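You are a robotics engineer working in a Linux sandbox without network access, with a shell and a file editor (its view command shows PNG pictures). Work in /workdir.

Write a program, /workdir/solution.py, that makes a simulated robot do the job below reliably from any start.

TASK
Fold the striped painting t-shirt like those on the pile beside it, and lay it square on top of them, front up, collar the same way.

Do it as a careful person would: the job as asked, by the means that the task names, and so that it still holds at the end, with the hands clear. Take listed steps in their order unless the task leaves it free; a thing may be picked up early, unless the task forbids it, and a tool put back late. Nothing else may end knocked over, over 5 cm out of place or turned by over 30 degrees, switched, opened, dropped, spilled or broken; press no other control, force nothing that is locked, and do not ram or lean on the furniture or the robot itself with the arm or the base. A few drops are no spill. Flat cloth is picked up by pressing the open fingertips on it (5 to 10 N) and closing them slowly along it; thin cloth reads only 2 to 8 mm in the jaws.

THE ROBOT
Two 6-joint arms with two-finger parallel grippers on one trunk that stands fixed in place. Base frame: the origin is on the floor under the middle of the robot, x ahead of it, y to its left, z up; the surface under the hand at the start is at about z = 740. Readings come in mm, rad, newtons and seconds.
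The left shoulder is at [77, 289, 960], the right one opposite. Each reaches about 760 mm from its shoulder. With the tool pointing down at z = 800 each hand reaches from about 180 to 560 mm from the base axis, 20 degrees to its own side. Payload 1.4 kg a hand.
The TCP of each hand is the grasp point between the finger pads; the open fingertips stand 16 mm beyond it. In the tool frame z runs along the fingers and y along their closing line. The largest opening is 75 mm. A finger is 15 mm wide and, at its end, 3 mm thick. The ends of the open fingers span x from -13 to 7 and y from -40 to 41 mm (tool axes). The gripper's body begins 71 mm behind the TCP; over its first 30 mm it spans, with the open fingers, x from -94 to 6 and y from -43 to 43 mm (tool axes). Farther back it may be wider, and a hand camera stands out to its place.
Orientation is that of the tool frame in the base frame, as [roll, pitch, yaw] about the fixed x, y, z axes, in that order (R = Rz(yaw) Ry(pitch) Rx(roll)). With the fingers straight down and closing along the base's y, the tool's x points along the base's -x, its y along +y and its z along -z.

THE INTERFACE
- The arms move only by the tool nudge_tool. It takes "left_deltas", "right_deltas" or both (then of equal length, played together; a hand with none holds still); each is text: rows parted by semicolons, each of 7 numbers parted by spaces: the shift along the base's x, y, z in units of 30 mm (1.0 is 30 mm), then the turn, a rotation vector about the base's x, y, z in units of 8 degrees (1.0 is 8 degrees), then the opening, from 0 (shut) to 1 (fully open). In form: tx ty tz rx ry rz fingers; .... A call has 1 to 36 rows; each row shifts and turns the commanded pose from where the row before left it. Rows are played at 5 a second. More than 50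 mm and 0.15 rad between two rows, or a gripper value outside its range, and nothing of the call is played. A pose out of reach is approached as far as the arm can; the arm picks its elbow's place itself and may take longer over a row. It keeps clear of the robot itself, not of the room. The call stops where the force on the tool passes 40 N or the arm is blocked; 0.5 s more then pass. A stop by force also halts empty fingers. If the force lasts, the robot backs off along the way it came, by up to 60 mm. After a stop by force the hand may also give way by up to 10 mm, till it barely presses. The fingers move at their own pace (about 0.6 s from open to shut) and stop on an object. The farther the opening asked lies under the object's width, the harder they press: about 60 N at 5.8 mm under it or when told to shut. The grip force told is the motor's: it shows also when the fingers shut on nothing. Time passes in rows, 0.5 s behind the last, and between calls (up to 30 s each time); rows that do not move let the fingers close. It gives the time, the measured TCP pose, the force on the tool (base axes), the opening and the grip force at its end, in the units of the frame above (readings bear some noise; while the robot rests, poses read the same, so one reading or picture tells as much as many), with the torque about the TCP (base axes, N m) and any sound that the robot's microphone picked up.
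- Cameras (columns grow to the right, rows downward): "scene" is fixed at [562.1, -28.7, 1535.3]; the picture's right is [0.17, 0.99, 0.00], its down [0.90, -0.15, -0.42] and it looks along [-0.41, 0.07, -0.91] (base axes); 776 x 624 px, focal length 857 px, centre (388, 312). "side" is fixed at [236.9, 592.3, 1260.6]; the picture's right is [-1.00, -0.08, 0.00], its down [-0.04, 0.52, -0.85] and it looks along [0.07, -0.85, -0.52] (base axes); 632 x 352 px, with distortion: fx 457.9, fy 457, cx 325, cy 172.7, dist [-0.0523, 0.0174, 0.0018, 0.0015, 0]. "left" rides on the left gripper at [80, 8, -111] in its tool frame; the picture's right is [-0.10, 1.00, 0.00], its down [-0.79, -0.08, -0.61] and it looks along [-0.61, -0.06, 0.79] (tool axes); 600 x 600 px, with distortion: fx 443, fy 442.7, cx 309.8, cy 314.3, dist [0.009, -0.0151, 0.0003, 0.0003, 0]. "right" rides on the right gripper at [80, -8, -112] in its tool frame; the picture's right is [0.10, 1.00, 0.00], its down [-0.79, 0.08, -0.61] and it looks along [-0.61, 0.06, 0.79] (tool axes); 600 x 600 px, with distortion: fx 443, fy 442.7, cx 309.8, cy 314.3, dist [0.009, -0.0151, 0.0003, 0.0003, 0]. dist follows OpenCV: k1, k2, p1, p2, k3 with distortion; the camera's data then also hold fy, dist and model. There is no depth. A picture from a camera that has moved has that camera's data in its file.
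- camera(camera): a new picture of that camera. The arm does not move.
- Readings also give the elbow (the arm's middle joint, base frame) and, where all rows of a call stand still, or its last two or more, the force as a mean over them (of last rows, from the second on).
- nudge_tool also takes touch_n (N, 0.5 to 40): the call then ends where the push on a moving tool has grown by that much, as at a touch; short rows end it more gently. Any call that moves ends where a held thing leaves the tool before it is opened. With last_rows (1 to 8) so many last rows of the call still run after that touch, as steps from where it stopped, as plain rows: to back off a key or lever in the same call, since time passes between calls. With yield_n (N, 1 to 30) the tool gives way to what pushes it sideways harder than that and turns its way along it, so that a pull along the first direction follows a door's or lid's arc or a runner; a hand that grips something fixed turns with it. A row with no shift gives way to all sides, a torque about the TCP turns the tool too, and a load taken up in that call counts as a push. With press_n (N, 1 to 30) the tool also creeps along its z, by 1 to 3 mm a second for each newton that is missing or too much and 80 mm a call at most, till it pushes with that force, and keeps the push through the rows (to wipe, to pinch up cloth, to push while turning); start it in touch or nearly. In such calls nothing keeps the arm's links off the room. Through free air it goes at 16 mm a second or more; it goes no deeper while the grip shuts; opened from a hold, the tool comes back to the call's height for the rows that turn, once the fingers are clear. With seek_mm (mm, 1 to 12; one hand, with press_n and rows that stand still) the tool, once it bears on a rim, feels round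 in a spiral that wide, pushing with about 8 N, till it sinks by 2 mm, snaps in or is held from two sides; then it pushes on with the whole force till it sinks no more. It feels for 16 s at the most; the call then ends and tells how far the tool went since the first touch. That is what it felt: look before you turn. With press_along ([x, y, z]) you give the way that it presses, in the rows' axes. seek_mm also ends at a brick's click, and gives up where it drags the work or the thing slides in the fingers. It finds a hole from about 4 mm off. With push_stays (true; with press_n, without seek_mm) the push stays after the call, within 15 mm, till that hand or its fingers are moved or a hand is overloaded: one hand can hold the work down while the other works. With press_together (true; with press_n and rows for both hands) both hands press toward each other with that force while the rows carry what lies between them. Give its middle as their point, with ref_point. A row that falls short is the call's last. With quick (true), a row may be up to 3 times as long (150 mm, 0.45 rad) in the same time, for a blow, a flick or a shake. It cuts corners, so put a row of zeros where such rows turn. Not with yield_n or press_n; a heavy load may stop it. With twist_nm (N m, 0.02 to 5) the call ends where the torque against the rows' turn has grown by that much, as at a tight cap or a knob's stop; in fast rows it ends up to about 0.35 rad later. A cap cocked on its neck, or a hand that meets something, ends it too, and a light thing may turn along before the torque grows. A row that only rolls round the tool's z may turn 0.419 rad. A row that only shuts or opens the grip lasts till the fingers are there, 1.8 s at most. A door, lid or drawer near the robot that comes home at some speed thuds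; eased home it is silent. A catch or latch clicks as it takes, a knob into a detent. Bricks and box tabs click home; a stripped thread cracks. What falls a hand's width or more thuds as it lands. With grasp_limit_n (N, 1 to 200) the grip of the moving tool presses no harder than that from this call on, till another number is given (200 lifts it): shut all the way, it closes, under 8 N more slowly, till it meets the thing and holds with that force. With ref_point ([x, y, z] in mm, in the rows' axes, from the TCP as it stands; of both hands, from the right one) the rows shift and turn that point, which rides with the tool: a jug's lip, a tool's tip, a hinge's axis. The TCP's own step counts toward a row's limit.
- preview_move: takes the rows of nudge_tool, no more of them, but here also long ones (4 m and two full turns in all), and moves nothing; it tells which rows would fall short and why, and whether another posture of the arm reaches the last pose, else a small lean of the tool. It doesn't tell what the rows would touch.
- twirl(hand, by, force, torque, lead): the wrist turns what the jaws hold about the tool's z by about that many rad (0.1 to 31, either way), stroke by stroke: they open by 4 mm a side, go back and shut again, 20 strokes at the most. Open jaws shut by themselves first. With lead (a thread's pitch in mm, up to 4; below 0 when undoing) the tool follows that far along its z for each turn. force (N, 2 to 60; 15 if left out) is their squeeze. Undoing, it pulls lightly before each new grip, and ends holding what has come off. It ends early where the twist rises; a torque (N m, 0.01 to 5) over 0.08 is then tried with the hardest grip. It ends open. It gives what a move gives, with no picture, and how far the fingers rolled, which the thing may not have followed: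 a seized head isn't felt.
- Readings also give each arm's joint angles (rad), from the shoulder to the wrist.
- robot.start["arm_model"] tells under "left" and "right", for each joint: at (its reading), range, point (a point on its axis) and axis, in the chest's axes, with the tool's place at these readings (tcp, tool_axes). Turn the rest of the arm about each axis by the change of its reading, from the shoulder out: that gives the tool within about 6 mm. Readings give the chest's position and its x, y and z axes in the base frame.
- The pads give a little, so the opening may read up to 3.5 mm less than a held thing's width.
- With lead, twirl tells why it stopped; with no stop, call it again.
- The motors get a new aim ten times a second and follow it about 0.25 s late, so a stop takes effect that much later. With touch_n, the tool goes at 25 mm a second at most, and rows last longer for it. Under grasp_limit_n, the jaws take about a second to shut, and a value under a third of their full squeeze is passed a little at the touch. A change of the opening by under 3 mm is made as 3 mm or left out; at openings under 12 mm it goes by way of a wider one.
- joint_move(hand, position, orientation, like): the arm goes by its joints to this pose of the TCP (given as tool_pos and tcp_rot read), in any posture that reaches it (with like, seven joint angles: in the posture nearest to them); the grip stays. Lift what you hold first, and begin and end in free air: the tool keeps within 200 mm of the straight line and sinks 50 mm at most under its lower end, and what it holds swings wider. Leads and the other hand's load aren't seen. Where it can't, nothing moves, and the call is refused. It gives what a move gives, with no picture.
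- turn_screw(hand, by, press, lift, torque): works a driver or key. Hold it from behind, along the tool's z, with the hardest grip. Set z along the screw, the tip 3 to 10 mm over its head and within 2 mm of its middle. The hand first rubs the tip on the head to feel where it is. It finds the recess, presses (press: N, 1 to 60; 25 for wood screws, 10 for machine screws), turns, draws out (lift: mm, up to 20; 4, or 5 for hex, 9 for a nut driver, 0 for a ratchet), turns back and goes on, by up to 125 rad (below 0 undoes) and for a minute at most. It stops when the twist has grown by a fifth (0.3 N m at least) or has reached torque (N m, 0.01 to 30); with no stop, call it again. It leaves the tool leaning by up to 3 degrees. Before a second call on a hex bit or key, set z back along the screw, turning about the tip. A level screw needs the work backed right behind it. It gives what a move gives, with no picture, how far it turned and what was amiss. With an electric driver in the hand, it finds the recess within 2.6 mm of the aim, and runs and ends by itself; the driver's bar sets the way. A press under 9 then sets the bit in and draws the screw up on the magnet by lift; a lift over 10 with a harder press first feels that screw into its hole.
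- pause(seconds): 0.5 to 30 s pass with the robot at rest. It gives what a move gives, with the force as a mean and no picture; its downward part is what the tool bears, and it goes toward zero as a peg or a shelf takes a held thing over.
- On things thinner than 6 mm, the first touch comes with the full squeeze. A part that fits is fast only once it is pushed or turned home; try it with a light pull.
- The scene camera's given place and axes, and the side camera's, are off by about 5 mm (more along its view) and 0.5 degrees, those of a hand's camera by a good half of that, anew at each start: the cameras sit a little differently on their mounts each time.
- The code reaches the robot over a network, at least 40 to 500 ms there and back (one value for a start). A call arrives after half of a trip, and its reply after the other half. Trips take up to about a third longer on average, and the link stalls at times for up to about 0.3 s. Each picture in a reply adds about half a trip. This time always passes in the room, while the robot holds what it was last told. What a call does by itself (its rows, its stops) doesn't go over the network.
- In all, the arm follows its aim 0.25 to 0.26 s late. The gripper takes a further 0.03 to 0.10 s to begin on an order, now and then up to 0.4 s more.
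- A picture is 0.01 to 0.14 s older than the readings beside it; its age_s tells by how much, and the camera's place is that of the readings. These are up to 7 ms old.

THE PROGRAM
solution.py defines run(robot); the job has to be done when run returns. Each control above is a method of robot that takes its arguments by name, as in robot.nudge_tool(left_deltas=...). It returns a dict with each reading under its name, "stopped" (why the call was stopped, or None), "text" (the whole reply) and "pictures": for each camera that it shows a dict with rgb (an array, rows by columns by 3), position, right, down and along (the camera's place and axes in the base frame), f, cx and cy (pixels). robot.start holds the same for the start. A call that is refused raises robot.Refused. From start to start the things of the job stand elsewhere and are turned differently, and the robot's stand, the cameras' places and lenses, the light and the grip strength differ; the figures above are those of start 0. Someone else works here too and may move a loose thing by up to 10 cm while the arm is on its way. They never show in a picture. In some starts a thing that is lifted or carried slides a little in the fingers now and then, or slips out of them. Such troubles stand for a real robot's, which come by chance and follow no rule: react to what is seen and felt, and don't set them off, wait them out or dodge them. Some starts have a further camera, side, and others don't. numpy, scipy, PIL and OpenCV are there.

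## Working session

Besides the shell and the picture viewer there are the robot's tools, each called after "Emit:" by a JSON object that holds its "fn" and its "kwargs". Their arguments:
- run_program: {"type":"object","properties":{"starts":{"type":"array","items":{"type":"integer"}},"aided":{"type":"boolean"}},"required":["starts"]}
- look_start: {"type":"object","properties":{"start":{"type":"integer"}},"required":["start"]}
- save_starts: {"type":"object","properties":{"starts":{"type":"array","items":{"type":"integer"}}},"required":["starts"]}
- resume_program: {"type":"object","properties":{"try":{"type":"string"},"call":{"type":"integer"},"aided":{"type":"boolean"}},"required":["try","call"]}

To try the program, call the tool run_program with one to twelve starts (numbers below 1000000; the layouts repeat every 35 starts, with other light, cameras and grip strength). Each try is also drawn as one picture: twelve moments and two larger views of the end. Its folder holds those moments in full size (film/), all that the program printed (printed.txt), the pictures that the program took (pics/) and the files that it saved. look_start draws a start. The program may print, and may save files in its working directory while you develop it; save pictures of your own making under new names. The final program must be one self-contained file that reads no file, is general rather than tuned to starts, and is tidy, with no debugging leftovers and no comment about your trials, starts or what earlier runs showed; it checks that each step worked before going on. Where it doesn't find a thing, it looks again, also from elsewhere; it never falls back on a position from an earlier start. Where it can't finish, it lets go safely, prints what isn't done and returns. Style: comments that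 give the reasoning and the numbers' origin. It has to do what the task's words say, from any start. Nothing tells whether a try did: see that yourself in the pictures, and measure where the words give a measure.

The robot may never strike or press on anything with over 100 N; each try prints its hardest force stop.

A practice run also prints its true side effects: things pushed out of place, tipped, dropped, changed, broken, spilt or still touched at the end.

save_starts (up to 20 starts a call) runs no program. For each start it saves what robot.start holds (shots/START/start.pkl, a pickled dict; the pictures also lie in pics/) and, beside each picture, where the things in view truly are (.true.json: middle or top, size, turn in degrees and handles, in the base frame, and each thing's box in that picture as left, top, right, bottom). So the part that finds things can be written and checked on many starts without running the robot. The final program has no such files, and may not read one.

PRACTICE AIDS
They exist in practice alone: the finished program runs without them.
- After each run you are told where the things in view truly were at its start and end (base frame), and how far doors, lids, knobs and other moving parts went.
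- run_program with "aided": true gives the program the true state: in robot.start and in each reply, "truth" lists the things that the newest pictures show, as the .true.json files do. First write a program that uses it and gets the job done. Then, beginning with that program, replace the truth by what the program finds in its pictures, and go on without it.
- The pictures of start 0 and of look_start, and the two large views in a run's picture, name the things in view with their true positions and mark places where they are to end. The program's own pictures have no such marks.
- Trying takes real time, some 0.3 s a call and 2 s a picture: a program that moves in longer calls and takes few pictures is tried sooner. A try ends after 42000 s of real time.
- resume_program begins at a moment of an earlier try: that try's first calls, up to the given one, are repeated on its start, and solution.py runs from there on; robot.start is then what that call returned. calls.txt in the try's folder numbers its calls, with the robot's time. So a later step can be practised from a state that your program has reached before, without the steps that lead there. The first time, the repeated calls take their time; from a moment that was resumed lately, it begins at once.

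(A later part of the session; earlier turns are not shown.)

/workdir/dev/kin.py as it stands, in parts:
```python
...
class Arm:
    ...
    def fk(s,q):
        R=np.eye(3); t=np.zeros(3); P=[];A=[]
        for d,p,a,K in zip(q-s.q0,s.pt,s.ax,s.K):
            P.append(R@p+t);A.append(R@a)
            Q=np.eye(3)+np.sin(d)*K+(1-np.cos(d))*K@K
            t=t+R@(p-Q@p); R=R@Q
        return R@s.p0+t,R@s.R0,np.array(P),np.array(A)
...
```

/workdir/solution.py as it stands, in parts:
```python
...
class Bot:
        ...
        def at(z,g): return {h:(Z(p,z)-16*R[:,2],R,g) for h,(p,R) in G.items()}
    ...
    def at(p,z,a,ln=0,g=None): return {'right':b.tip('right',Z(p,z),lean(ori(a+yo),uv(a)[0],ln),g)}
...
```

View /workdir/dev/m1.png

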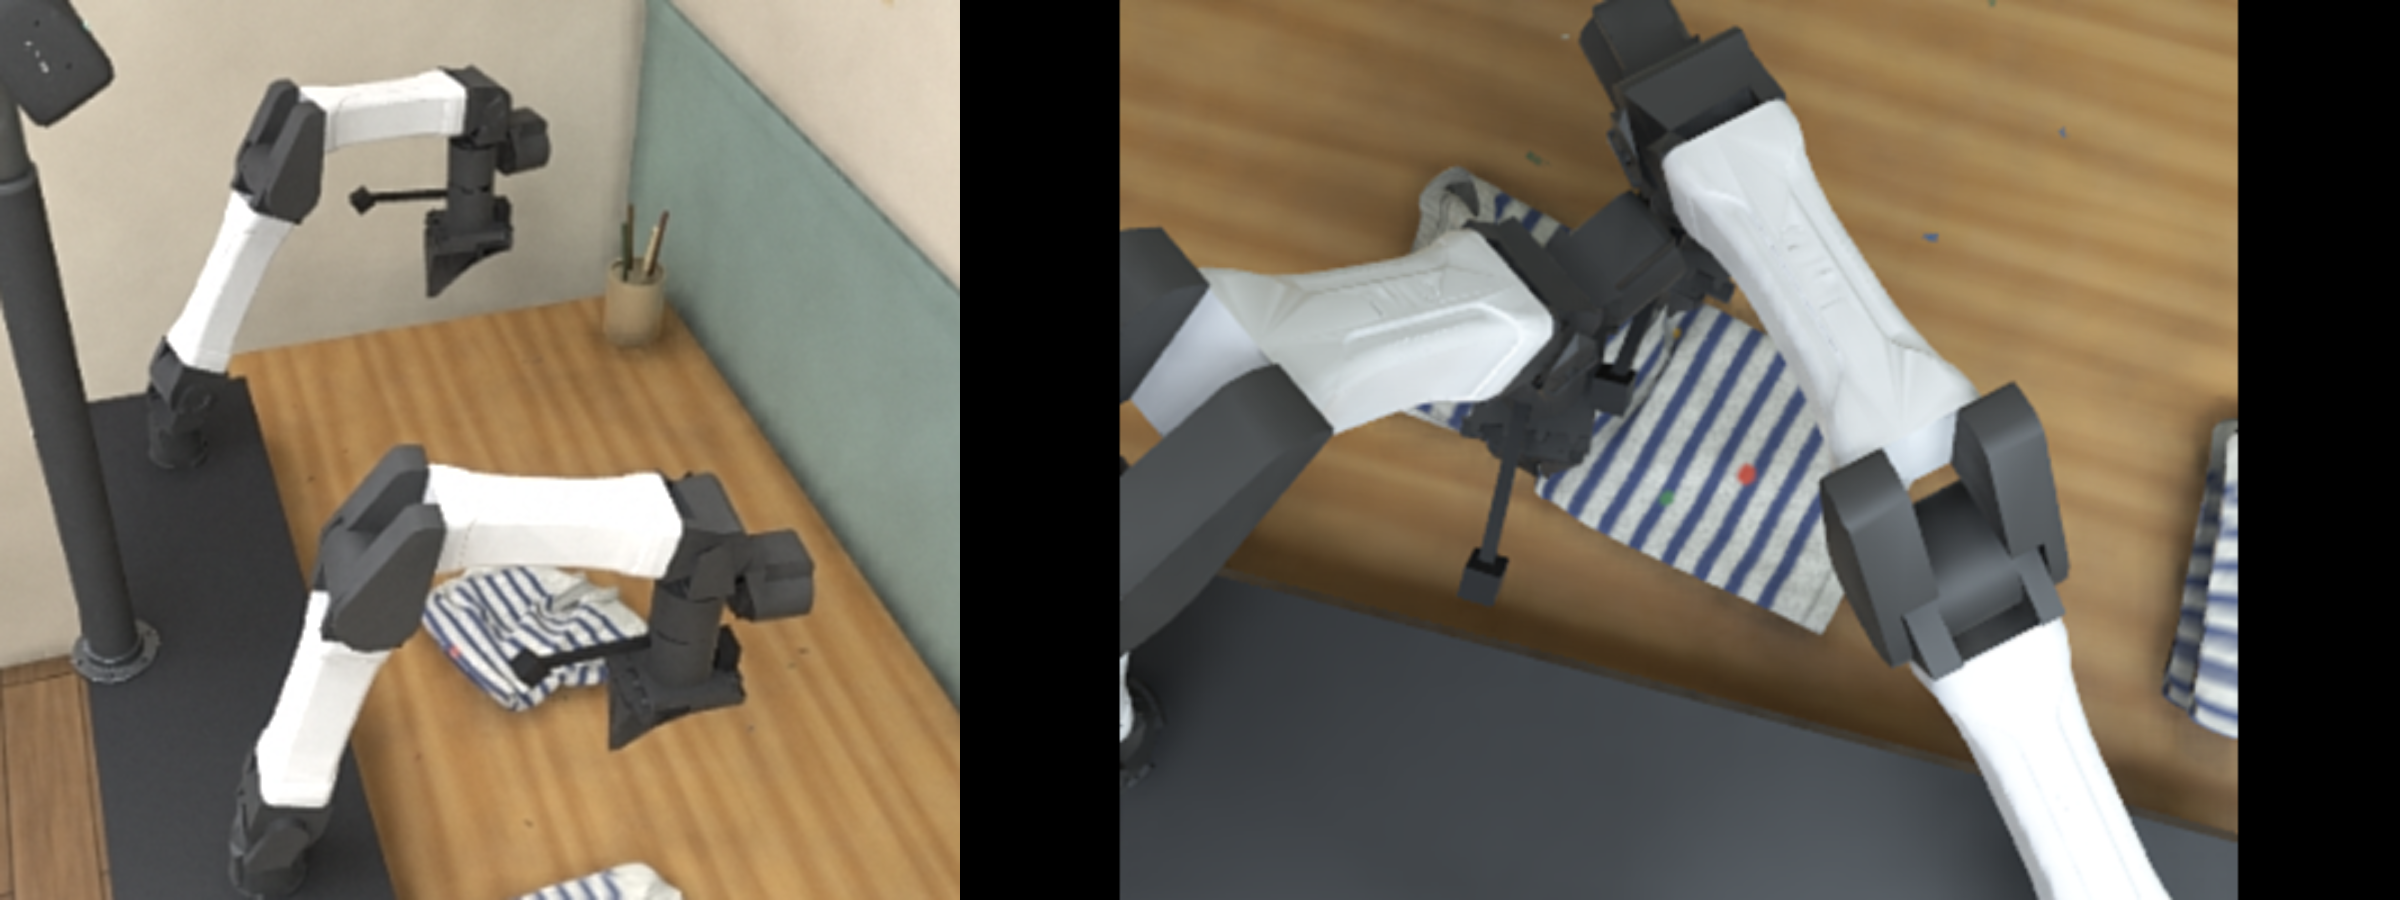

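```bash
cd /workdir; cat > dev/k2.py <<'E'
import numpy as np, os, time, pickle, json
from scipy.spatial.transform import Rotation as Rot
np.set_printoptions(suppress=True, precision=1, linewidth=200)
H=('left','right'); SG={'left':1,'right':-1}; TZ=740.; UP=np.array([0,0,1.])
KJ=np.array([75,70,70,20,20,10.])
def unit(v): return v/np.linalg.norm(v)
def rot(axis,deg): return Rot.from_rotvec(unit(np.asarray(axis,float))*np.radians(deg)).as_matrix()
def uv(deg): a=np.radians(deg); return np.array([np.cos(a),np.sin(a),0]),np.array([-np.sin(a),np.cos(a),0])
def Z(p,z): return np.array([p[0],p[1],z],float)
def ori(yaw=0,pitch=0,roll=0): return rot(UP,yaw)@rot([1,0,0],roll)@rot([0,1,0],-pitch)@np.diag([-1.,1,-1])
def base(h): return np.array([60,300*SG[h],960.])
def azi(h,p): d=np.asarray(p)[:2]-base(h)[:2]; return np.degrees(np.arctan2(d[1],d[0]))
def chain(h,p,R):
    """joint points, axes, angles; slack = how far inside the limits (rad)"""
    W=p-166*R[:,2]-44*R[:,0]; er=unit(Z(W-base(h),0)); et=np.array([-er[1],er[0],0]); z=R[:,2]
    d=unit(z-(z@et)*et); n5=np.cross(d,et); J=W-74*d; S=base(h)+20*er; v=J-S; D=np.linalg.norm(v)
    c=(264**2+D*D-252.2**2)/(2*264*D); q2=np.arctan2(v@er,v[2])-np.arccos(np.clip(c,-1,1))
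    E=S+264*(np.sin(q2)*er+np.cos(q2)*UP); f=J-E; q3=(np.arctan2(f@er,f[2])-q2+0.243+1)%(2*np.pi)-1
    q4=(np.arctan2(d@er,d[2])-q2-q3+np.pi)%(2*np.pi)-np.pi; q5=np.arcsin(z@et); q6=np.arctan2(np.cross(n5,-R[:,0])@-z,n5@-R[:,0])
    slack=min(2.0-q2,q2+1.5,2.85-q3,1.54-abs(q4),1.5-abs(q5),2.06-abs(q6),(505-D)/100)
    return np.array([base(h),S,E,J,W,W]),np.array([UP,et,et,et,n5,z]),slack,(q2,q3,q4,q5,q6)
TOOL=np.array([[-3,0,8,10],[-15,0,-25,22],[-30,0,-55,30],[-12,22,-85,24],[-12,-22,-85,24],[-76,22,-85,24],[-76,-22,-85,24],[-44,0,-125,34],[35,0,-125,10],[86,0,-118,20]],float)
RAD=np.array([35,38,40,38,36,36,45,40,38.])
def spheres(h,p,R,g=0,tool=None,rad=None):
    tool=TOOL if tool is None else tool; rad=RAD if rad is None else rad
    P,A,sl,_=chain(h,p,R); S,E,J,W=P[1:5]; T=tool[:,:3].copy(); T[-1,1]=8*SG[h]
    f=J-E; o=np.cross(unit(f),A[1]); o*=np.sign(o[2]) if abs(o[2])>.05 else 1
    C=np.vstack([p+T@R.T,[W,W+45*A[4],J,E+.75*f+15*o,E+.5*f+30*o,E+.25*f+45*o,E,S+.66*(E-S),S+.33*(E-S)]])
    r=np.r_[tool[:,3],rad]; r[0]+=g*30; r[1]+=g*20
    return C,r,sl
def gap(a,b):
    d=np.linalg.norm(a[0][:,None]-b[0],axis=2)-a[1][:,None]-b[1]; return d.min()
def room(s):
    """clearance to the platform, and of all but the fingers to the table"""
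    C,r=s[0][:13],s[1][:13]; dx=C[:,0]-150; dz=C[:,2]-843
    return (np.where((dx>0)&(dz>0),np.hypot(dx,dz),np.maximum(dx,dz))-r).min(),(C[3:,2]-TZ-r[3:]).min()
def reach(h,p,R,m=0.06): return chain(h,p,R)[2]>m
def pressed(h,tip,R,F):
    P,A,_,_=chain(h,tip-16*R[:,2],R); J=np.cross(A,tip-P); dq=-J[:,2]/1000*F/KJ
    R=Rot.from_rotvec(dq@A).as_matrix()@R; return tip+dq@J-16*R[:,2],R
def hand(h,tip,yaw,lean=0,g=None):
    """fingertips at tip, leaning outward by lean or as much more as reach needs"""
    tip=np.array(tip,float); t=uv(azi(h,tip))[1]
    for deg in np.arange(lean,100,2.):
        R=rot(t,-deg)@ori(yaw); p=tip-16*R[:,2]
        if reach(h,p,R): return (p,R,g)
    log('   !! no pose',h,tip,yaw); R=ori(yaw,lean); return (tip-16*R[:,2],R,g)
def level(h,xy,yaw,pitch=0,F=7,z=TZ):
    """orientation with a level closing line that reaches xy, also pressed and a little above"""
    for deg in np.arange(pitch,46,2.):
        R=ori(yaw,deg)
        if reach(h,*pressed(h,Z(xy,z),R,F)) and reach(h,Z(xy,z+45)-16*R[:,2],R): return R
    log('   !! no pitch',h,xy,yaw); return ori(yaw,40)
E
cat > dev/b2.py <<'E'
SID=int(os.getcwd().split('start')[-1].split('_')[0]) if 'start' in os.getcwd() else -1
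def log(*a):
    with open('log.txt','a') as f: print(*a,file=f)
def pose(r,h): return np.array(r[h+'_tool_pos'],float), Rot.from_euler('xyz',r[h+'_tcp_rot']).as_matrix()
def PZ(p,z,R,g=None): return (Z(p,z)-16*R[:,2],R,g)
def row(a,b): return ' '.join('%.4f'%x for x in [*((b[0]-a[0])/30),*(np.degrees(Rot.from_matrix(b[1]@a[1].T).as_rotvec())/8),b[2]])
class Fail(Exception): pass
class Bot:
    def __init__(s,robot):
        s.robot=robot; s.r=robot.start
        if 'left_tool_pos' not in s.r: s.r=robot.pause(seconds=0.5)
        s.cmd={h:(*pose(s.r,h),min(1,s.r[h+'_width']/75) if s.r[h+'_width']>9 else 0) for h in H}
    def play(s,paths,tag='',strict=True,**kw):
        n=len(next(iter(paths.values()))); W=[]
        for i in range(n):
            sp={h:spheres(h,*(paths[h][i] if h in paths else s.cmd[h])) for h in H}
            W.append((gap(sp['left'],sp['right']),*np.min([room(sp[h]) for h in H],0),100*sp['left'][2],100*sp['right'][2]))
        W=np.array(W); bad=W.min(0)<[15,3,5,0,0]
        log('   %s %s gap/plat/table/slackL/slackR'%('!!' if bad.any() else '..',tag),W.min(0).round(),'rows',W.argmin(0),'of',n)
        for i in range(0,n,36):
            a={}
            for h,P in paths.items():
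                Q=[s.cmd[h]]+P[i:i+36]; a[h+'_deltas']=';'.join(row(x,y) for x,y in zip(Q,Q[1:])); s.cmd[h]=Q[-1]
            t0=time.time(); s.r=r=s.robot.nudge_tool(**a,**kw)
            ex=[l for l in r['text'].split('\n') if l and not l.startswith(('time_s','left_','right_','chest','left joints','right joints','stops so'))]
            log('[%s] rows %d t=%.1f real %.0f'%(tag,len(Q)-1,r['time_s'],time.time()-t0),r['stopped'] or '', ex or '')
            for h in paths:
                p,R=pose(r,h); log('    ',h[0],'tip',p+16*R[:,2],'err',p-s.cmd[h][0],np.degrees(Rot.from_matrix(R@s.cmd[h][1].T).as_rotvec()),'F',r[h+'_contact_force'],'w',r[h+'_width'])
            if r['stopped'] or any('out of reach' in l for l in ex):
                for h in paths: s.cmd[h]=(*pose(r,h),s.cmd[h][2])
                if strict and 'left the tool' not in (r['stopped'] or ''): raise Fail(tag)
        return r
    def go(s,*T,v=45,tag='',**kw):
        cur={h:s.cmd[h] for h in H if any(h in t for t in T)}; P={h:[] for h in cur}
        for t in T:
            m=t.get('n',1); vv=t.get('v',v)
            t={h:tuple(c if x is None else x for c,x in zip(cur[h],t.get(h,(None,)*3))) for h in cur}
            w={h:Rot.from_matrix(t[h][1]@cur[h][1].T).as_rotvec() for h in t}
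            m=int(np.ceil(max([m]+[max(np.linalg.norm(t[h][0]-cur[h][0])/vv,np.linalg.norm(w[h])/0.145) for h in t])))
            for h in t:
                a,b=cur[h],t[h]; P[h]+=[(a[0]+(b[0]-a[0])*k,Rot.from_rotvec(w[h]*k).as_matrix()@a[1],a[2]+(b[2]-a[2])*k) for k in np.arange(1,m+1)/m]; cur[h]=b
        return s.play(P,tag=tag,**kw)
    def pics(s,*cs):
        out=None; s.piles=[]
        for c in cs:
            try: q=s.robot.camera(camera=c)
            except s.robot.Refused: continue
            for t in q.get('truth',[]):
                if 'corners' in t: out=t
                if t['name'].startswith('folded'): s.piles.append(t)
        if out: log('   truth',{k:v for k,v in out.items() if k not in('box','name','corners')})
        for t in s.piles[:2]: log('   pile',t['centre'],t['yaw'])
        return out
    def pinch(s,G,w=36,F=7,z=TZ,pre=(),n=4,hov=40):
        """G: hand->(xy,R)"""
        g=w/75; at=lambda z:{h:PZ(p,z,R,g) for h,(p,R) in G.items()}
        log('   grip',{h:p[:2] for h,(p,R) in G.items()})
        s.go(*pre,at(z+hov),at(z+14),{**{h:(*pressed(h,Z(p,z),R,F),g) for h,(p,R) in G.items()},'n':3},{**{h:(None,None,0) for h in G},'n':n},tag='pinch')
    def release(s,hs=H,g=.35,up=60,d=None):
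        def lift(h):
            p,R,_=s.cmd[h]; q=p+[0,0,up]+(0 if d is None else d)
            for k in range(0,60,4):
                if reach(h,q-k*uv(azi(h,q))[0],R): return (q-k*uv(azi(h,q))[0],R,g)
            return (q,R,g)
        s.go({**{h:(None,None,g) for h in hs},'n':2},{h:lift(h) for h in hs},tag='rel')
    def away(s,g=.48):
        s.go({'left':hand('left',[350,380,930],-10,0,g),'right':hand('right',[350,-380,930],10,0,g)},tag='away'); return s.pics('scene','side')
def frame(t):
    c=np.array(t['own_corners']);hem=(c[0]+c[1])/2;u=np.array(t['neck'])-hem
    yaw=np.degrees(np.arctan2(u[1],u[0])); u,v=uv(yaw)
    return (lambda a,l,z=TZ:Z(hem+a*u+l*v,z)),yaw
def shirt(r): return [t for t in r['truth'] if 'corners' in t][0]
def lay(L,drag,mu=.7):
    """(distance from first touch, height) of a sheet of length L laid down taut"""
    out=[]
    for f in (.06,.15,.26,.38,.5,.66):
        a=mu*f*L; s=L-f*L; out.append((f*L+a*np.arcsinh(s/a)+drag*min(1,f/.5),np.hypot(s,a)-a))
    return out
E
cat > dev/build.sh <<'E'
cd /workdir; cat dev/k2.py dev/b2.py dev/$1 > solution.py
E
cat > dev/dry.py <<'E'
"""Kinematic dry run of solution.py: no cloth, perfect arms. The experiment may set FAKE = truth of the shirt."""
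import sys,os,pickle,json,glob,numpy as np
from scipy.spatial.transform import Rotation as Rot
for sid in map(int,sys.argv[1].split(',')):
    os.makedirs(f'/tmp/dry/start{sid}',exist_ok=True); os.chdir(f'/tmp/dry/start{sid}')
    if os.path.exists('log.txt'): os.remove('log.txt')
    ns={'DRY':True}; exec(open('/workdir/solution.py').read(),ns)
    class R:
        Refused=KeyError
        def __init__(s):
            s.start=pickle.load(open(f'/workdir/shots/{sid%35}/start.pkl','rb'))
            s.start['truth']=[t for f in glob.glob(f'/workdir/shots/{sid%35}/pics/*.true.json') for t in json.load(open(f))['things']]
            s.r=dict(s.start)
        def nudge_tool(s,**k):
            for h in ('left','right'):
                if h+'_deltas' not in k: continue
                p=np.array(s.r[h+'_tool_pos']);Q=Rot.from_euler('xyz',s.r[h+'_tcp_rot']); rows=k[h+'_deltas'].split(';')
                for row in rows:
                    x=np.array(row.split(),float); p=p+30*x[:3];Q=Rot.from_rotvec(np.radians(8*x[3:6]))*Q
                    assert np.linalg.norm(x[:3])*30<=50 and np.linalg.norm(np.radians(8*x[3:6]))<=.15
                s.r[h+'_tool_pos']=p;s.r[h+'_tcp_rot']=Q.as_euler('xyz');s.r[h+'_width']=75*x[6]
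            s.r['time_s']+=0.2*len(rows)+0.8; s.r['text']=''; return dict(s.r)
        def preview_move(s,**k): return {'text':''}
        def camera(s,camera): s.r['time_s']+=.3; return {'truth':[t for t in s.start['truth'] if 'corners' not in t],'pictures':s.start['pictures']}
    r=R(); ns['run'](r); print(sid,'time',round(r.r['time_s'])); sys.stdout.flush(); os.system("grep -E '%s' log.txt | head -40"%(sys.argv[2] if len(sys.argv)>2 else '!!'))
E
python3 - <<'E'
import sys,pickle; sys.path.insert(0,'/workdir/dev')
import kin; from k2 import *
np.set_printoptions(precision=3)
d=pickle.load(open('/workdir/shots/0/start.pkl','rb'))
a=kin.Arm(d['arm_model']['left'],np.array([0,0,960.]))
for q in ([.3,.8,1.3,.9,1.2,.5],[-.5,1.2,.9,.3,1.9,-1]):
    p,R,P,A=a.fk(np.array(q)); c=chain('left',p,R); print(q,np.array(c[3]),c[0][2]-P[2],c[0][3]-P[3])
# check earlier preview outcomes (start 5: all blocked; start 75: free)
for pl,pr,cs in (([297.4,93.2],[430.5,49.9],[(-8,0,-8,5),(7,0,7,5),(22,0,7,5),(22,0,22,10)]),([276.3,100.4],[409.5,57.1],[(-8,0,-8,0),(7,0,-8,0)])):
    for yl,a1,yr,a2 in cs:
        print([round(gap(spheres('left',Z(pl,z+16),ori(yl,a1),.5),spheres('right',Z(pr,z+16),ori(yr,a2),.5))) for z in (787,757)])
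for k in (0,20,40):
  print(k,[ (r,int(np.degrees(np.arccos(-hand('left',[60+r,300,740+k*10],0)[1][2,2]))+.5)) for r in (400,450,500,550,600,650,700)])
E
```

```text
[0.3, 0.8, 1.3, 0.9, 1.2, 0.5] [ 0.8    1.303  0.896 -0.371  0.5  ] [ 0.06  -0.055 -0.074] [-0.072 -0.062 -0.311]
[-0.5, 1.2, 0.9, 0.3, 1.9, -1] [ 1.202  0.901  0.298  0.329 -1.   ] [ 0.09   0.155 -0.393] [ 0.04   0.22  -0.256]
[-18, -18]
[5, 5]
[13, 13]
[2, 2]
[-20, -20]
[-9, -9]
0 [(400, 0), (450, 0), (500, 6), (550, 18), (600, 30), (650, 42), (700, 56)]
20 [(400, 0), (450, 10), (500, 20), (550, 30), (600, 40), (650, 50), (700, 62)]
40 [(400, 34), (450, 42), (500, 50), (550, 56), (600, 64), (650, 74), (700, 84)]
```

```bash
cd /workdir; cat > dev/e7.py <<'E'
DRY=globals().get('DRY',False)
OTH={'left':'right','right':'left'}
def V(*a): return np.array(a,float)
def pinchlev(b,pts,yaws,pit=None,pre=(),**k):
    G={h:(pts[h],level(h,pts[h],yaws[h],(pit or {}).get(h,0),z=k.get('z',TZ))) for h in pts}
    b.pinch(G,pre=pre,**k); return {h:G[h][1] for h in G}
def flip_sh(b,S,yaw,a,l):
    pts={h:S(a,SG[h]*l) for h in H}; yw={h:azi(h,pts[h]) for h in H}
    pinchlev(b,pts,yw,pre=[{h:hand(h,Z(pts[h],830),yw[h],0,.48) for h in H}])
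    m=S(a,0); P=lambda m,z,th=0,ln=0:{h:hand(h,Z(m+SG[h]*(l+2)*uv(th)[1],z),-SG[h]*15,ln) for h in H}
    x0=225+a-20; L=a+5
    T=[{**P(m,790,yaw),'n':2},P(m,930,yaw*.6),P([x0-15,0],TZ+L+15),P([x0,0],TZ+L+15),{'n':2}]+[P([x0-d,0],TZ+h) for d,h in lay(L,20)]
    end={h:PZ([225,SG[h]*(l+2)],760,ori(-SG[h]*30,-8)) for h in H}
    b.go(*T,end,v=40,tag='flip'); b.release(d=V(25,0,0))
def flip_hem(b,S,yaw):
    a,l=25,150; pts={h:S(a,SG[h]*l) for h in H}; yw={h:-SG[h]*25 for h in H}
    pinchlev(b,pts,yw,{h:-10 for h in H})
    m=S(a,0); P=lambda m,z,th=0,ln=0:{h:hand(h,Z(m+SG[h]*(l+2)*uv(th)[1],z),-SG[h]*15,ln) for h in H}
    x0=195; L=425
    T=[{**P(m,830,yaw),'n':2},P([280,0],1000),P([x0+10,0],TZ+L+15),{'n':2},P([x0,0],TZ+L)]+[P([x0+d,0],TZ+h) for d,h in lay(L,10)]
    b.go(*T,P([x0+L+10,0],760),v=40,tag='flip'); b.release()
def side(b,S,h,near,sleeve=None):
    """h = hand on whose side the flap lies; l>0 is -y here"""
    o=OTH[h]; s=-SG[h]; lf=94
    al={h:(25,156),o:near}; pts={k:S(a,s*l) for k,(a,l) in al.items()}
    if sleeve is not None: pts[o]=sleeve
    yw={h:azi(h,pts[h])-SG[h]*5,o:azi(o,pts[o])}
    R=pinchlev(b,pts,yw,{o:10},pre=[{h:hand(h,Z(pts[h],830),yw[h],0,.48),o:hand(o,Z(pts[o]+V(20,-SG[h]*90,0),800),yw[o],0,.48)}])
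    T=[]
    for t in (25,60,100,140,180):
        c,sn=np.cos(np.radians(t)),np.sin(np.radians(t))
        T.append({k:hand(k,Z(S(a,s*(lf+(l-lf)*c)) if t>30 else pts[k]-s*8*(S(0,1)-S(0,0)),TZ+max(22,.75*(l-lf)*sn+8)),yw[k],8 if k==o else 0) for k,(a,l) in al.items()})
    b.go(*T,v=25,tag='side'); b.release(up=45)
    b.go({o:hand(o,[300,-SG[h]*100,850],yw[o]*.5,0)},{k:hand(k,[400,SG[k]*300,900],0,0,.48) for k in H},tag='out')
def half(b,S,one=False):
    pts={h:S(28,-SG[h]*70) for h in H}; yw={h:-SG[h]*15 for h in H}
    pinchlev(b,pts,yw,z=TZ+2,pre=[{h:hand(h,Z(pts[h]+V(0,SG[h]*30,0),830),yw[h],0,.48) for h in H}])
    P=lambda a,z,ln=0:{h:hand(h,S(a,-SG[h]*72,z),yw[h],ln) for h in H}
    b.go({**P(35,785),'n':2},P(100,860),P(220,900),P(340,850),{h:PZ(S(408,-SG[h]*72),778,ori(-SG[h]*10,-12)) for h in H},v=32,tag='half'); b.release(d=V(15,0,0))
def push(b,c,y1,back=False,ln=0):
    s=-1 if back else 1; R=ori(-90*s,-ln); y0=c[1]-s*(94.5+7+25); e=y1-s*(94.5+7); x=c[0]+5
    b.go({'right':hand('right',[x,y0,900],-90*s,0,1)},{'right':PZ([x,y0],800,R,1)},{'right':PZ([x,y0],750,R,1),'n':3},tag='to pile')
    b.go({'right':PZ([x,e],750,R,1)},v=22,tag='push')
    b.go({'right':PZ([x,e-s*20],752,R,1)},{'right':PZ([x,e-s*25],850,R,1)},{'right':hand('right',[x,e-s*25,930],-60*s)},tag='off')
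def seepile(b,y):
    b.go({'right':hand('right',[330,y,1000],0,0,1)},tag='see'); b.pics('right'); return V(*b.piles[0]['centre']) if b.piles and not DRY else V(330,y,771)
def hangcarry(b,pts,yw,pit,w,F,mid,c,rotfrom=0):
    pinchlev(b,pts,yw,pit,w=w,F=F,z=TZ+2,n=5); D=np.linalg.norm(pts['left']-pts['right'])
    P=lambda m,z,th=0,ln=0:{h:hand(h,Z(Z(m,0)+SG[h]*D/2*uv(th)[1],z),th*.3-SG[h]*20,ln) for h in H}
    m=(pts['left']+pts['right'])/2
    b.go(*mid(P,m),{'n':2},v=32,tag='hang'); b.pics('scene','side')
    x0=c[0]-115; L=200; top=783
    T=[P([x0+20,c[1]],top+L+25),{'n':2},P([x0,c[1]],top+L)]+[P([x0+d,c[1]],top+h+8) for d,h in lay(L,5)[1:]]+[P([x0+L,c[1]],top+28)]
    b.go(*T,v=30,tag='laypile'); b.release()
def finish(b,c0):
    b.go({'left':hand('left',[350,300,950],0)}); c=seepile(b,-230); b.pics('scene','side')
    push(b,c,c0[1],True,15); seepile(b,c0[1]); b.pics('scene','side')
def C1(b,S,yaw,k,c0):
    if k==3: flip_hem(b,S,yaw)
    else: flip_sh(b,S,yaw,*[(400,150),(395,165),(380,195)][k])
    t=b.away()
    if DRY: t={'own_corners':[[620,-166,742],[620,166,742],[275,250,742],[275,-250,742]],'neck':[186,0,742]}
    S,_=frame(t)
    for h in H:
        sl=[V(*c) for c in t['own_corners'][2:] if c[1]*SG[h]>0]
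        if k in(2,3) and sl and abs(sl[0][1])>215:
            u=S(1,0)-S(0,0); v=S(0,1)-S(0,0); d=sl[0]-S(0,0); side(b,S,h,(d@u-8,abs(d@v)-24))
        else: side(b,S,h,(385,152))
        b.pics('scene','side')
    half(b,S); b.away()
    push(b,c0,-225); c=seepile(b,-225)
    l,w,F=[(80,50,8),(68,36,8),(72,60,12),(80,50,8)][k]
    b.go({h:hand(h,Z(S(380,-SG[h]*110),860),0,0,.5) for h in H})
    hangcarry(b,{h:S(398,-SG[h]*l) for h in H},{h:0 for h in H},{h:-14 for h in H},w,F,lambda P,m:[{**P(m+V(15,0,0),800),'n':2},P(m+V(90,0,0),900),P([400,-40],1010)],c)
    finish(b,c0)
def Rp(b,S,yaw,k,c0):
    aL,aR=375,40; D=aL-aR+4; pts={'left':S(aL,88),'right':S(aR,88)}
    yw={'left':yaw-10,'right':yaw+25}; pinchlev(b,pts,yw,{'right':-6},pre=[{h:hand(h,Z(pts[h]+V(0,SG[h]*60,0),820),yw[h],0,.48) for h in H}])
    m=(pts['left']+pts['right'])/2
    def P(m,z,a=90):
        f=(a-yaw)/(90-yaw); return {h:hand(h,Z(Z(m,0)+SG[h]*D/2*uv(a)[0],z),yw[h]*(1-f)-SG[h]*20*f) for h in H}
    x0=290
    T=[{**P(m,785,yaw),'n':2},P(m-V(0,40,0),850,yaw+20),P([380,30],970,60),P([230,0],1090),P([215,0],1095),{'n':1},P([x0,0],997)]+[P([x0+d,0],TZ+h) for d,h in lay(255,15)]+[P([x0+270,0],760)]
    b.go(*T,v=38,tag='R1'); b.release(); t=b.away(); xe=x0+270
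    S=lambda a,l,z=TZ:V(xe-88+l,a-207.5,z)
    if DRY: t={'own_corners':[0,S(0,-166),S(346,-252),0]}
    hem,sl=V(*t['own_corners'][1]),V(*t['own_corners'][2])
    pts={'right':hem+V(10,25,0),'left':sl+V(24,-8,0) if k==4 else S(385,-152)}; xf=xe+12-183-2
    yw={h:-SG[h]*40 for h in H}; pinchlev(b,pts,yw,{'left':-6}); T=[]
    for a in (25,60,100,140,180):
        c,sn=np.cos(np.radians(a)),np.sin(np.radians(a))
        T.append({h:hand(h,[xf+(p[0]-xf)*c,p[1],TZ+max(22,.75*(xf-p[0])*sn+8)],yw[h]) for h,p in pts.items()})
    b.go(*T,v=25,tag='side'); b.release(); b.away(); xc=xf+92
    if k==5:
        p=V(xc,-207+28,0); R=pinchlev(b,{'right':p},{'right':80},w=50,z=TZ+2)
        Q=lambda y,z:{'right':hand('right',[xc,y,z],75)}
        b.go({**Q(-172,785),'n':2},Q(-110,860),Q(10,900),Q(130,850),Q(200,780),v=32,tag='half1'); b.release(('right',)); b.away(); return
    pts={'right':V(xc+68,-180,0),'left':V(xc-68,-180,0)}; yw={h:azi(h,pts[h]) for h in H}
    pinchlev(b,pts,yw,{'left':30},z=TZ+2,pre=[{'right':hand('right',Z(pts['right'],830),yw['right']),'left':hand('left',Z(pts['left']+V(-40,90,0),830),yw['left'])}])
    def Q(y,z): return {h:hand(h,[p[0],y,z],azi(h,[p[0],y]),42 if h=='left' else 0) for h,p in pts.items()}
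    b.go({**Q(-178,785),'n':2},Q(-170,900),Q(-150,1010),v=32,tag='slide'); t=b.pics('scene','side')
    ye=(40 if DRY else t['neck'][1])-26
    b.go(Q(ye-120,900),Q(ye-50,830),Q(ye,778),v=30,tag='half'); b.release(); b.away()
def H1(b,S,yaw,k):
    pts={h:S(222,SG[h]*140) for h in H}; yw={h:-SG[h]*15 for h in H}; pinchlev(b,pts,yw); m=S(222,0)
    P=lambda m,z,th=0:{h:hand(h,Z(m+SG[h]*142*uv(th)[1],z),yw[h]) for h in H}
    x0=520; b.go({**P(m,790,yaw),'n':2},P(m,900,yaw/2),P([x0,0],985),{'n':2},*[P([x0-d,0],TZ+h) for d,h in lay(228,20)],P([x0-245,0],762),v=36,tag='H1'); b.release(); t=b.away()
    for l,w,F in ([(140,36,7),(155,60,8)] if k==6 else [(110,60,12),(110,36,5)]):
        pts={h:V(x0-245+165,SG[h]*l,0) for h in H}; pinchlev(b,pts,yw,w=w,F=F,z=TZ+2); old=dict(b.cmd)
        b.go({h:hand(h,Z(pts[h],830),yw[h]) for h in H},v=30,tag='test %s'%((l,w,F),)); b.pics('scene','side')
        b.go({h:hand(h,Z(pts[h],762),yw[h]) for h in H},v=30); b.release()
    b.away()
def sample(b,n):
    rng=np.random.default_rng(SID); out=[]; t0=time.time()
    b.go({h:hand(h,[330,SG[h]*300,950],0,0,.48) for h in H})
    while len(out)<n:
        one=rng.random()<.2; z=rng.uniform(745,900); pl=V(rng.uniform(165,300) if one else rng.uniform(200,620),rng.uniform(-260,280),z)
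        pr=pl+rng.uniform(100,380)*uv(rng.uniform(-200,20))[0]; T={}
        if not one and not 200<pr[0]<620: continue
        if one: pr=V(330,-520,900)
        for h,p in zip(H,(pl,pr)):
            az=azi(h,p); ln=rng.uniform(-15,45); R=rot(uv(az)[1],-ln)@rot(uv(az)[0],rng.normal(0,8))@ori(az*rng.uniform(0,1)+rng.normal(0,25)); T[h]=(p-16*R[:,2],R,.48)
        sp={h:spheres(h,*T[h]) for h in H}; g=gap(*sp.values()); pl_=min(room(s)[0] for s in sp.values())
        if min(s[2] for s in sp.values())<.1 or (not one and (pl_<25 or not -25<g<45)) or (one and (g<60 or not -25<pl_<35)): continue
        A={}
        for h in H:
            p,R,_=T[h]; q=(p+V(40*one,SG[h]*110*(not one),60*one),R,.48); A[h+'_deltas']=';'.join([row(b.cmd[h],q),row(q,T[h]),row(T[h],T[h])])
        out.append((T,one,b.robot.preview_move(**A)['text']))
        if len(out)%50==0: pickle.dump(out,open('prev.pkl','wb'))
        if time.time()-t0>1200: break
def run(robot):
    b=Bot(robot); S,yaw=frame(shirt(robot.start)); st=[1,23,28,27,5,24,8,0,2,32,6,30]; k=st.index(SID)
    c0=V(*[t for t in robot.start['truth'] if t['name'].startswith('folded')][0]['centre'])
    try:
        if k<4: C1(b,S,yaw,k,c0)
        elif k<6: Rp(b,S,yaw,k,c0)
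        elif k<8: H1(b,S,yaw,k)
        elif k<10:
            push(b,c0,c0[1]+110); c=seepile(b,c0[1]+110); push(b,c,c0[1],True,15); seepile(b,c0[1]); sample(b,5 if DRY else 1500)
        else: sample(b,5 if DRY else 2000)
    except Fail as e: log('FAILED',e); b.pics('scene','side')
E
bash dev/build.sh e7.py; python3 dev/dry.py 1,23,28,27,5,24,8,0,2,32,6,30
```

```text
Traceback (most recent call last):
  File "/workdir/dev/dry.py", line 25, in <module>
    r=R(); ns['run'](r); print(sid,'time',round(r.r['time_s'])); sys.stdout.flush(); os.system("grep -E '%s' log.txt | head -40"%(sys.argv[2] if len(sys.argv)>2 else '!!'))
           ~~~~~~~~~^^^
  File "<string>", line 266, in run
  File "<string>", line 191, in C1
  File "<string>", line 143, in flip_sh
  File "<string>", line 141, in <lambda>
ValueError: operands could not be broadcast together with shapes (2,) (3,) 
```

```bash
cd /workdir; sed -i 's/Z(m+SG\[h\]\*(l+2)/Z(Z(m,0)+SG[h]*(l+2)/; s/Z(m+SG\[h\]\*142/Z(Z(m,0)+SG[h]*142/' dev/e7.py; bash dev/build.sh e7.py; python3 dev/dry.py 1,23,28,27,5,24,8,0,2,32,6,30
```

```text
1 time 105
   !! pinch gap/plat/table/slackL/slackR [ 4. 30. 39. 10. 35.] rows [13 17 17 10 13] of 22
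   !! side gap/plat/table/slackL/slackR [11. 33. 60. 10. 35.] rows [2 0 0 8 2] of 10
   !! pinch gap/plat/table/slackL/slackR [ 4. 30. 39. 35. 10.] rows [11 15 15 11  8] of 20
   !! side gap/plat/table/slackL/slackR [11. 33. 60. 35. 10.] rows [2 0 0 2 8] of 10
   !! half gap/plat/table/slackL/slackR [-24.  57.  62.  11.  11.] rows [19 19  0  2  2] of 20
   !! rel gap/plat/table/slackL/slackR [-24.  46.  97.  52.  52.] rows [0 1 0 3 3] of 4
   !! hang gap/plat/table/slackL/slackR [-12.  38.  77.   8.   8.] rows [ 2  0  0 11 11] of 14
23 time 104
   !! pinch gap/plat/table/slackL/slackR [ 4. 30. 39. 10. 35.] rows [13 17 17 10 13] of 22
   !! side gap/plat/table/slackL/slackR [11. 33. 60. 10. 35.] rows [2 0 0 8 2] of 10
   !! pinch gap/plat/table/slackL/slackR [ 4. 30. 39. 35. 10.] rows [11 15 15 11  8] of 20
   !! side gap/plat/table/slackL/slackR [11. 33. 60. 35. 10.] rows [2 0 0 2 8] of 10
   !! half gap/plat/table/slackL/slackR [-24.  57.  62.  11.  11.] rows [19 19  0  2  2] of 20
   !! rel gap/plat/table/slackL/slackR [-24.  46.  97.  52.  52.] rows [0 1 0 3 3] of 4
   !! pinch gap/plat/table/slackL/slackR [-0. 22. 46. 68. 68.] rows [2 6 6 0 0] of 12
   !! hang gap/plat/table/slackL/slackR [-38.  38.  77.  12.   7.] rows [ 2  0  0 11 11] of 14
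28 time 109
   !! pinch gap/plat/table/slackL/slackR [ 0. 62. 35. 10.  8.] rows [14 18 18 11 11] of 23
   !! side gap/plat/table/slackL/slackR [-35.  64.  55.  10.   9.] rows [ 6  0  0 14  3] of 18
   !! pinch gap/plat/table/slackL/slackR [ 0. 62. 35.  8. 10.] rows [13 17 17 10 10] of 22
   !! side gap/plat/table/slackL/slackR [-35.  64.  55.   9.  10.] rows [ 6  0  0  3 14] of 18
   !! half gap/plat/table/slackL/slackR [-24.  57.  62.  11.  11.] rows [19 19  0  2  2] of 20
   !! rel gap/plat/table/slackL/slackR [-24.  46.  97.  52.  52.] rows [0 1 0 3 3] of 4
   !! pinch gap/plat/table/slackL/slackR [ 8. 17. 40. 70. 70.] rows [1 5 5 0 0] of 11
   !! hang gap/plat/table/slackL/slackR [-29.  34.  73.  14.   7.] rows [ 2  0  0 11 11] of 14
27 time 107
   !! pinch gap/plat/table/slackL/slackR [ 0. 62. 35. 10.  8.] rows [14 18 18 11 11] of 23
   !! side gap/plat/table/slackL/slackR [-35.  64.  55.  10.   9.] rows [ 6  0  0 14  3] of 18
   !! pinch gap/plat/table/slackL/slackR [ 0. 62. 35.  8. 10.] rows [13 17 17 10 10] of 22
   !! side gap/plat/table/slackL/slackR [-35.  64.  55.   9.  10.] rows [ 6  0  0  3 14] of 18
   !! half gap/plat/table/slackL/slackR [-24.  57.  62.  11.  11.] rows [19 19  0  2  2] of 20
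   !! rel gap/plat/table/slackL/slackR [-24.  46.  97.  52.  52.] rows [0 1 0 3 3] of 4
   !! hang gap/plat/table/slackL/slackR [-12.  38.  77.   8.   8.] rows [ 2  0  0 11 11] of 14
5 time 47
   !! pinch gap/plat/table/slackL/slackR [ -9. 152.  25.  10.   7.] rows [14 17 17 10 10] of 22
   !! slide gap/plat/table/slackL/slackR [ 10. 152.  40.  12.   8.] rows [ 0  0  0 10  2] of 11
24 time 43
8 time 33
0 time 34
2 time 25
32 time 25
6 time 2
30 time 2
```

```bash
cd /workdir; python3 - <<'E'
s=open('dev/e7.py').read()
s=s.replace("R=pinchlev(b,pts,yw,{o:10},","R=pinchlev(b,pts,yw,{o:26 if sleeve is None else 0},")
s=s.replace("yw[k],8 if k==o else 0)","yw[k],(26 if near[1]<180 else 50 if t>30 else 36) if k==o else 0)")
s=s.replace("{h:PZ(S(408,-SG[h]*72),778,ori(-SG[h]*10,-12)) for h in H}","{h:PZ(S(408,-SG[h]*72),778,ori(SG[h]*5,-12,-SG[h]*10)) for h in H}")
s=s.replace("P(340,850),","P(340,850,12),")
s=s.replace("th*.3-SG[h]*20,ln) for h in H}\n    m=(pts","th*.3,ln+14) for h in H}\n    m=(pts")
s=s.replace("{h:0 for h in H},{h:-14 for h in H},w,F","{h:SG[h]*8 for h in H},{h:-14 for h in H},w,F")
s=s.replace("pinchlev(b,pts,yw,{'left':30},z=TZ+2","pinchlev(b,pts,yw,{'left':38},z=TZ+2").replace("42 if h=='left' else 0","50 if h=='left' else 0")
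open('dev/e7.py','w').write(s)
E
bash dev/build.sh e7.py; python3 dev/dry.py 1,23,28,5
```

```text
1 time 106
   !! half gap/plat/table/slackL/slackR [-3. 56. 62. 11. 11.] rows [10 19  0  2  2] of 20
23 time 105
   !! half gap/plat/table/slackL/slackR [-3. 56. 62. 11. 11.] rows [10 19  0  2  2] of 20
28 time 110
   !! pinch gap/plat/table/slackL/slackR [ 0. 60. 33. 10.  8.] rows [14 18 18 11 11] of 23
   !! side gap/plat/table/slackL/slackR [ 6. 39. 27. 10.  8.] rows [ 3 17 17 14 17] of 18
   !! pinch gap/plat/table/slackL/slackR [ 0. 60. 33.  8. 10.] rows [13 17 17 10 10] of 22
   !! side gap/plat/table/slackL/slackR [ 6. 39. 27.  8. 10.] rows [ 3 17 17 17 14] of 18
   !! half gap/plat/table/slackL/slackR [-3. 56. 62. 11. 11.] rows [10 19  0  2  2] of 20
5 time 47
   !! pinch gap/plat/table/slackL/slackR [  8. 143.   4.  10.   7.] rows [14 18 18 10 10] of 23
```

```bash
cd /workdir; sed -i 's/P(100,860),P(220,900),P(340,850,12)/P(100,860,20),P(220,900,22),P(340,850,14)/; s/P=lambda a,z,ln=0:{h:hand(h,S(a,-SG\[h\]\*72,z),yw\[h\],ln)/P=lambda a,z,ln=0:{h:hand(h,S(a,-SG[h]*72,z),yw[h]*(a<90),ln)/' dev/e7.py; bash dev/build.sh e7.py; python3 dev/dry.py 1
```

```text
1 time 105
```

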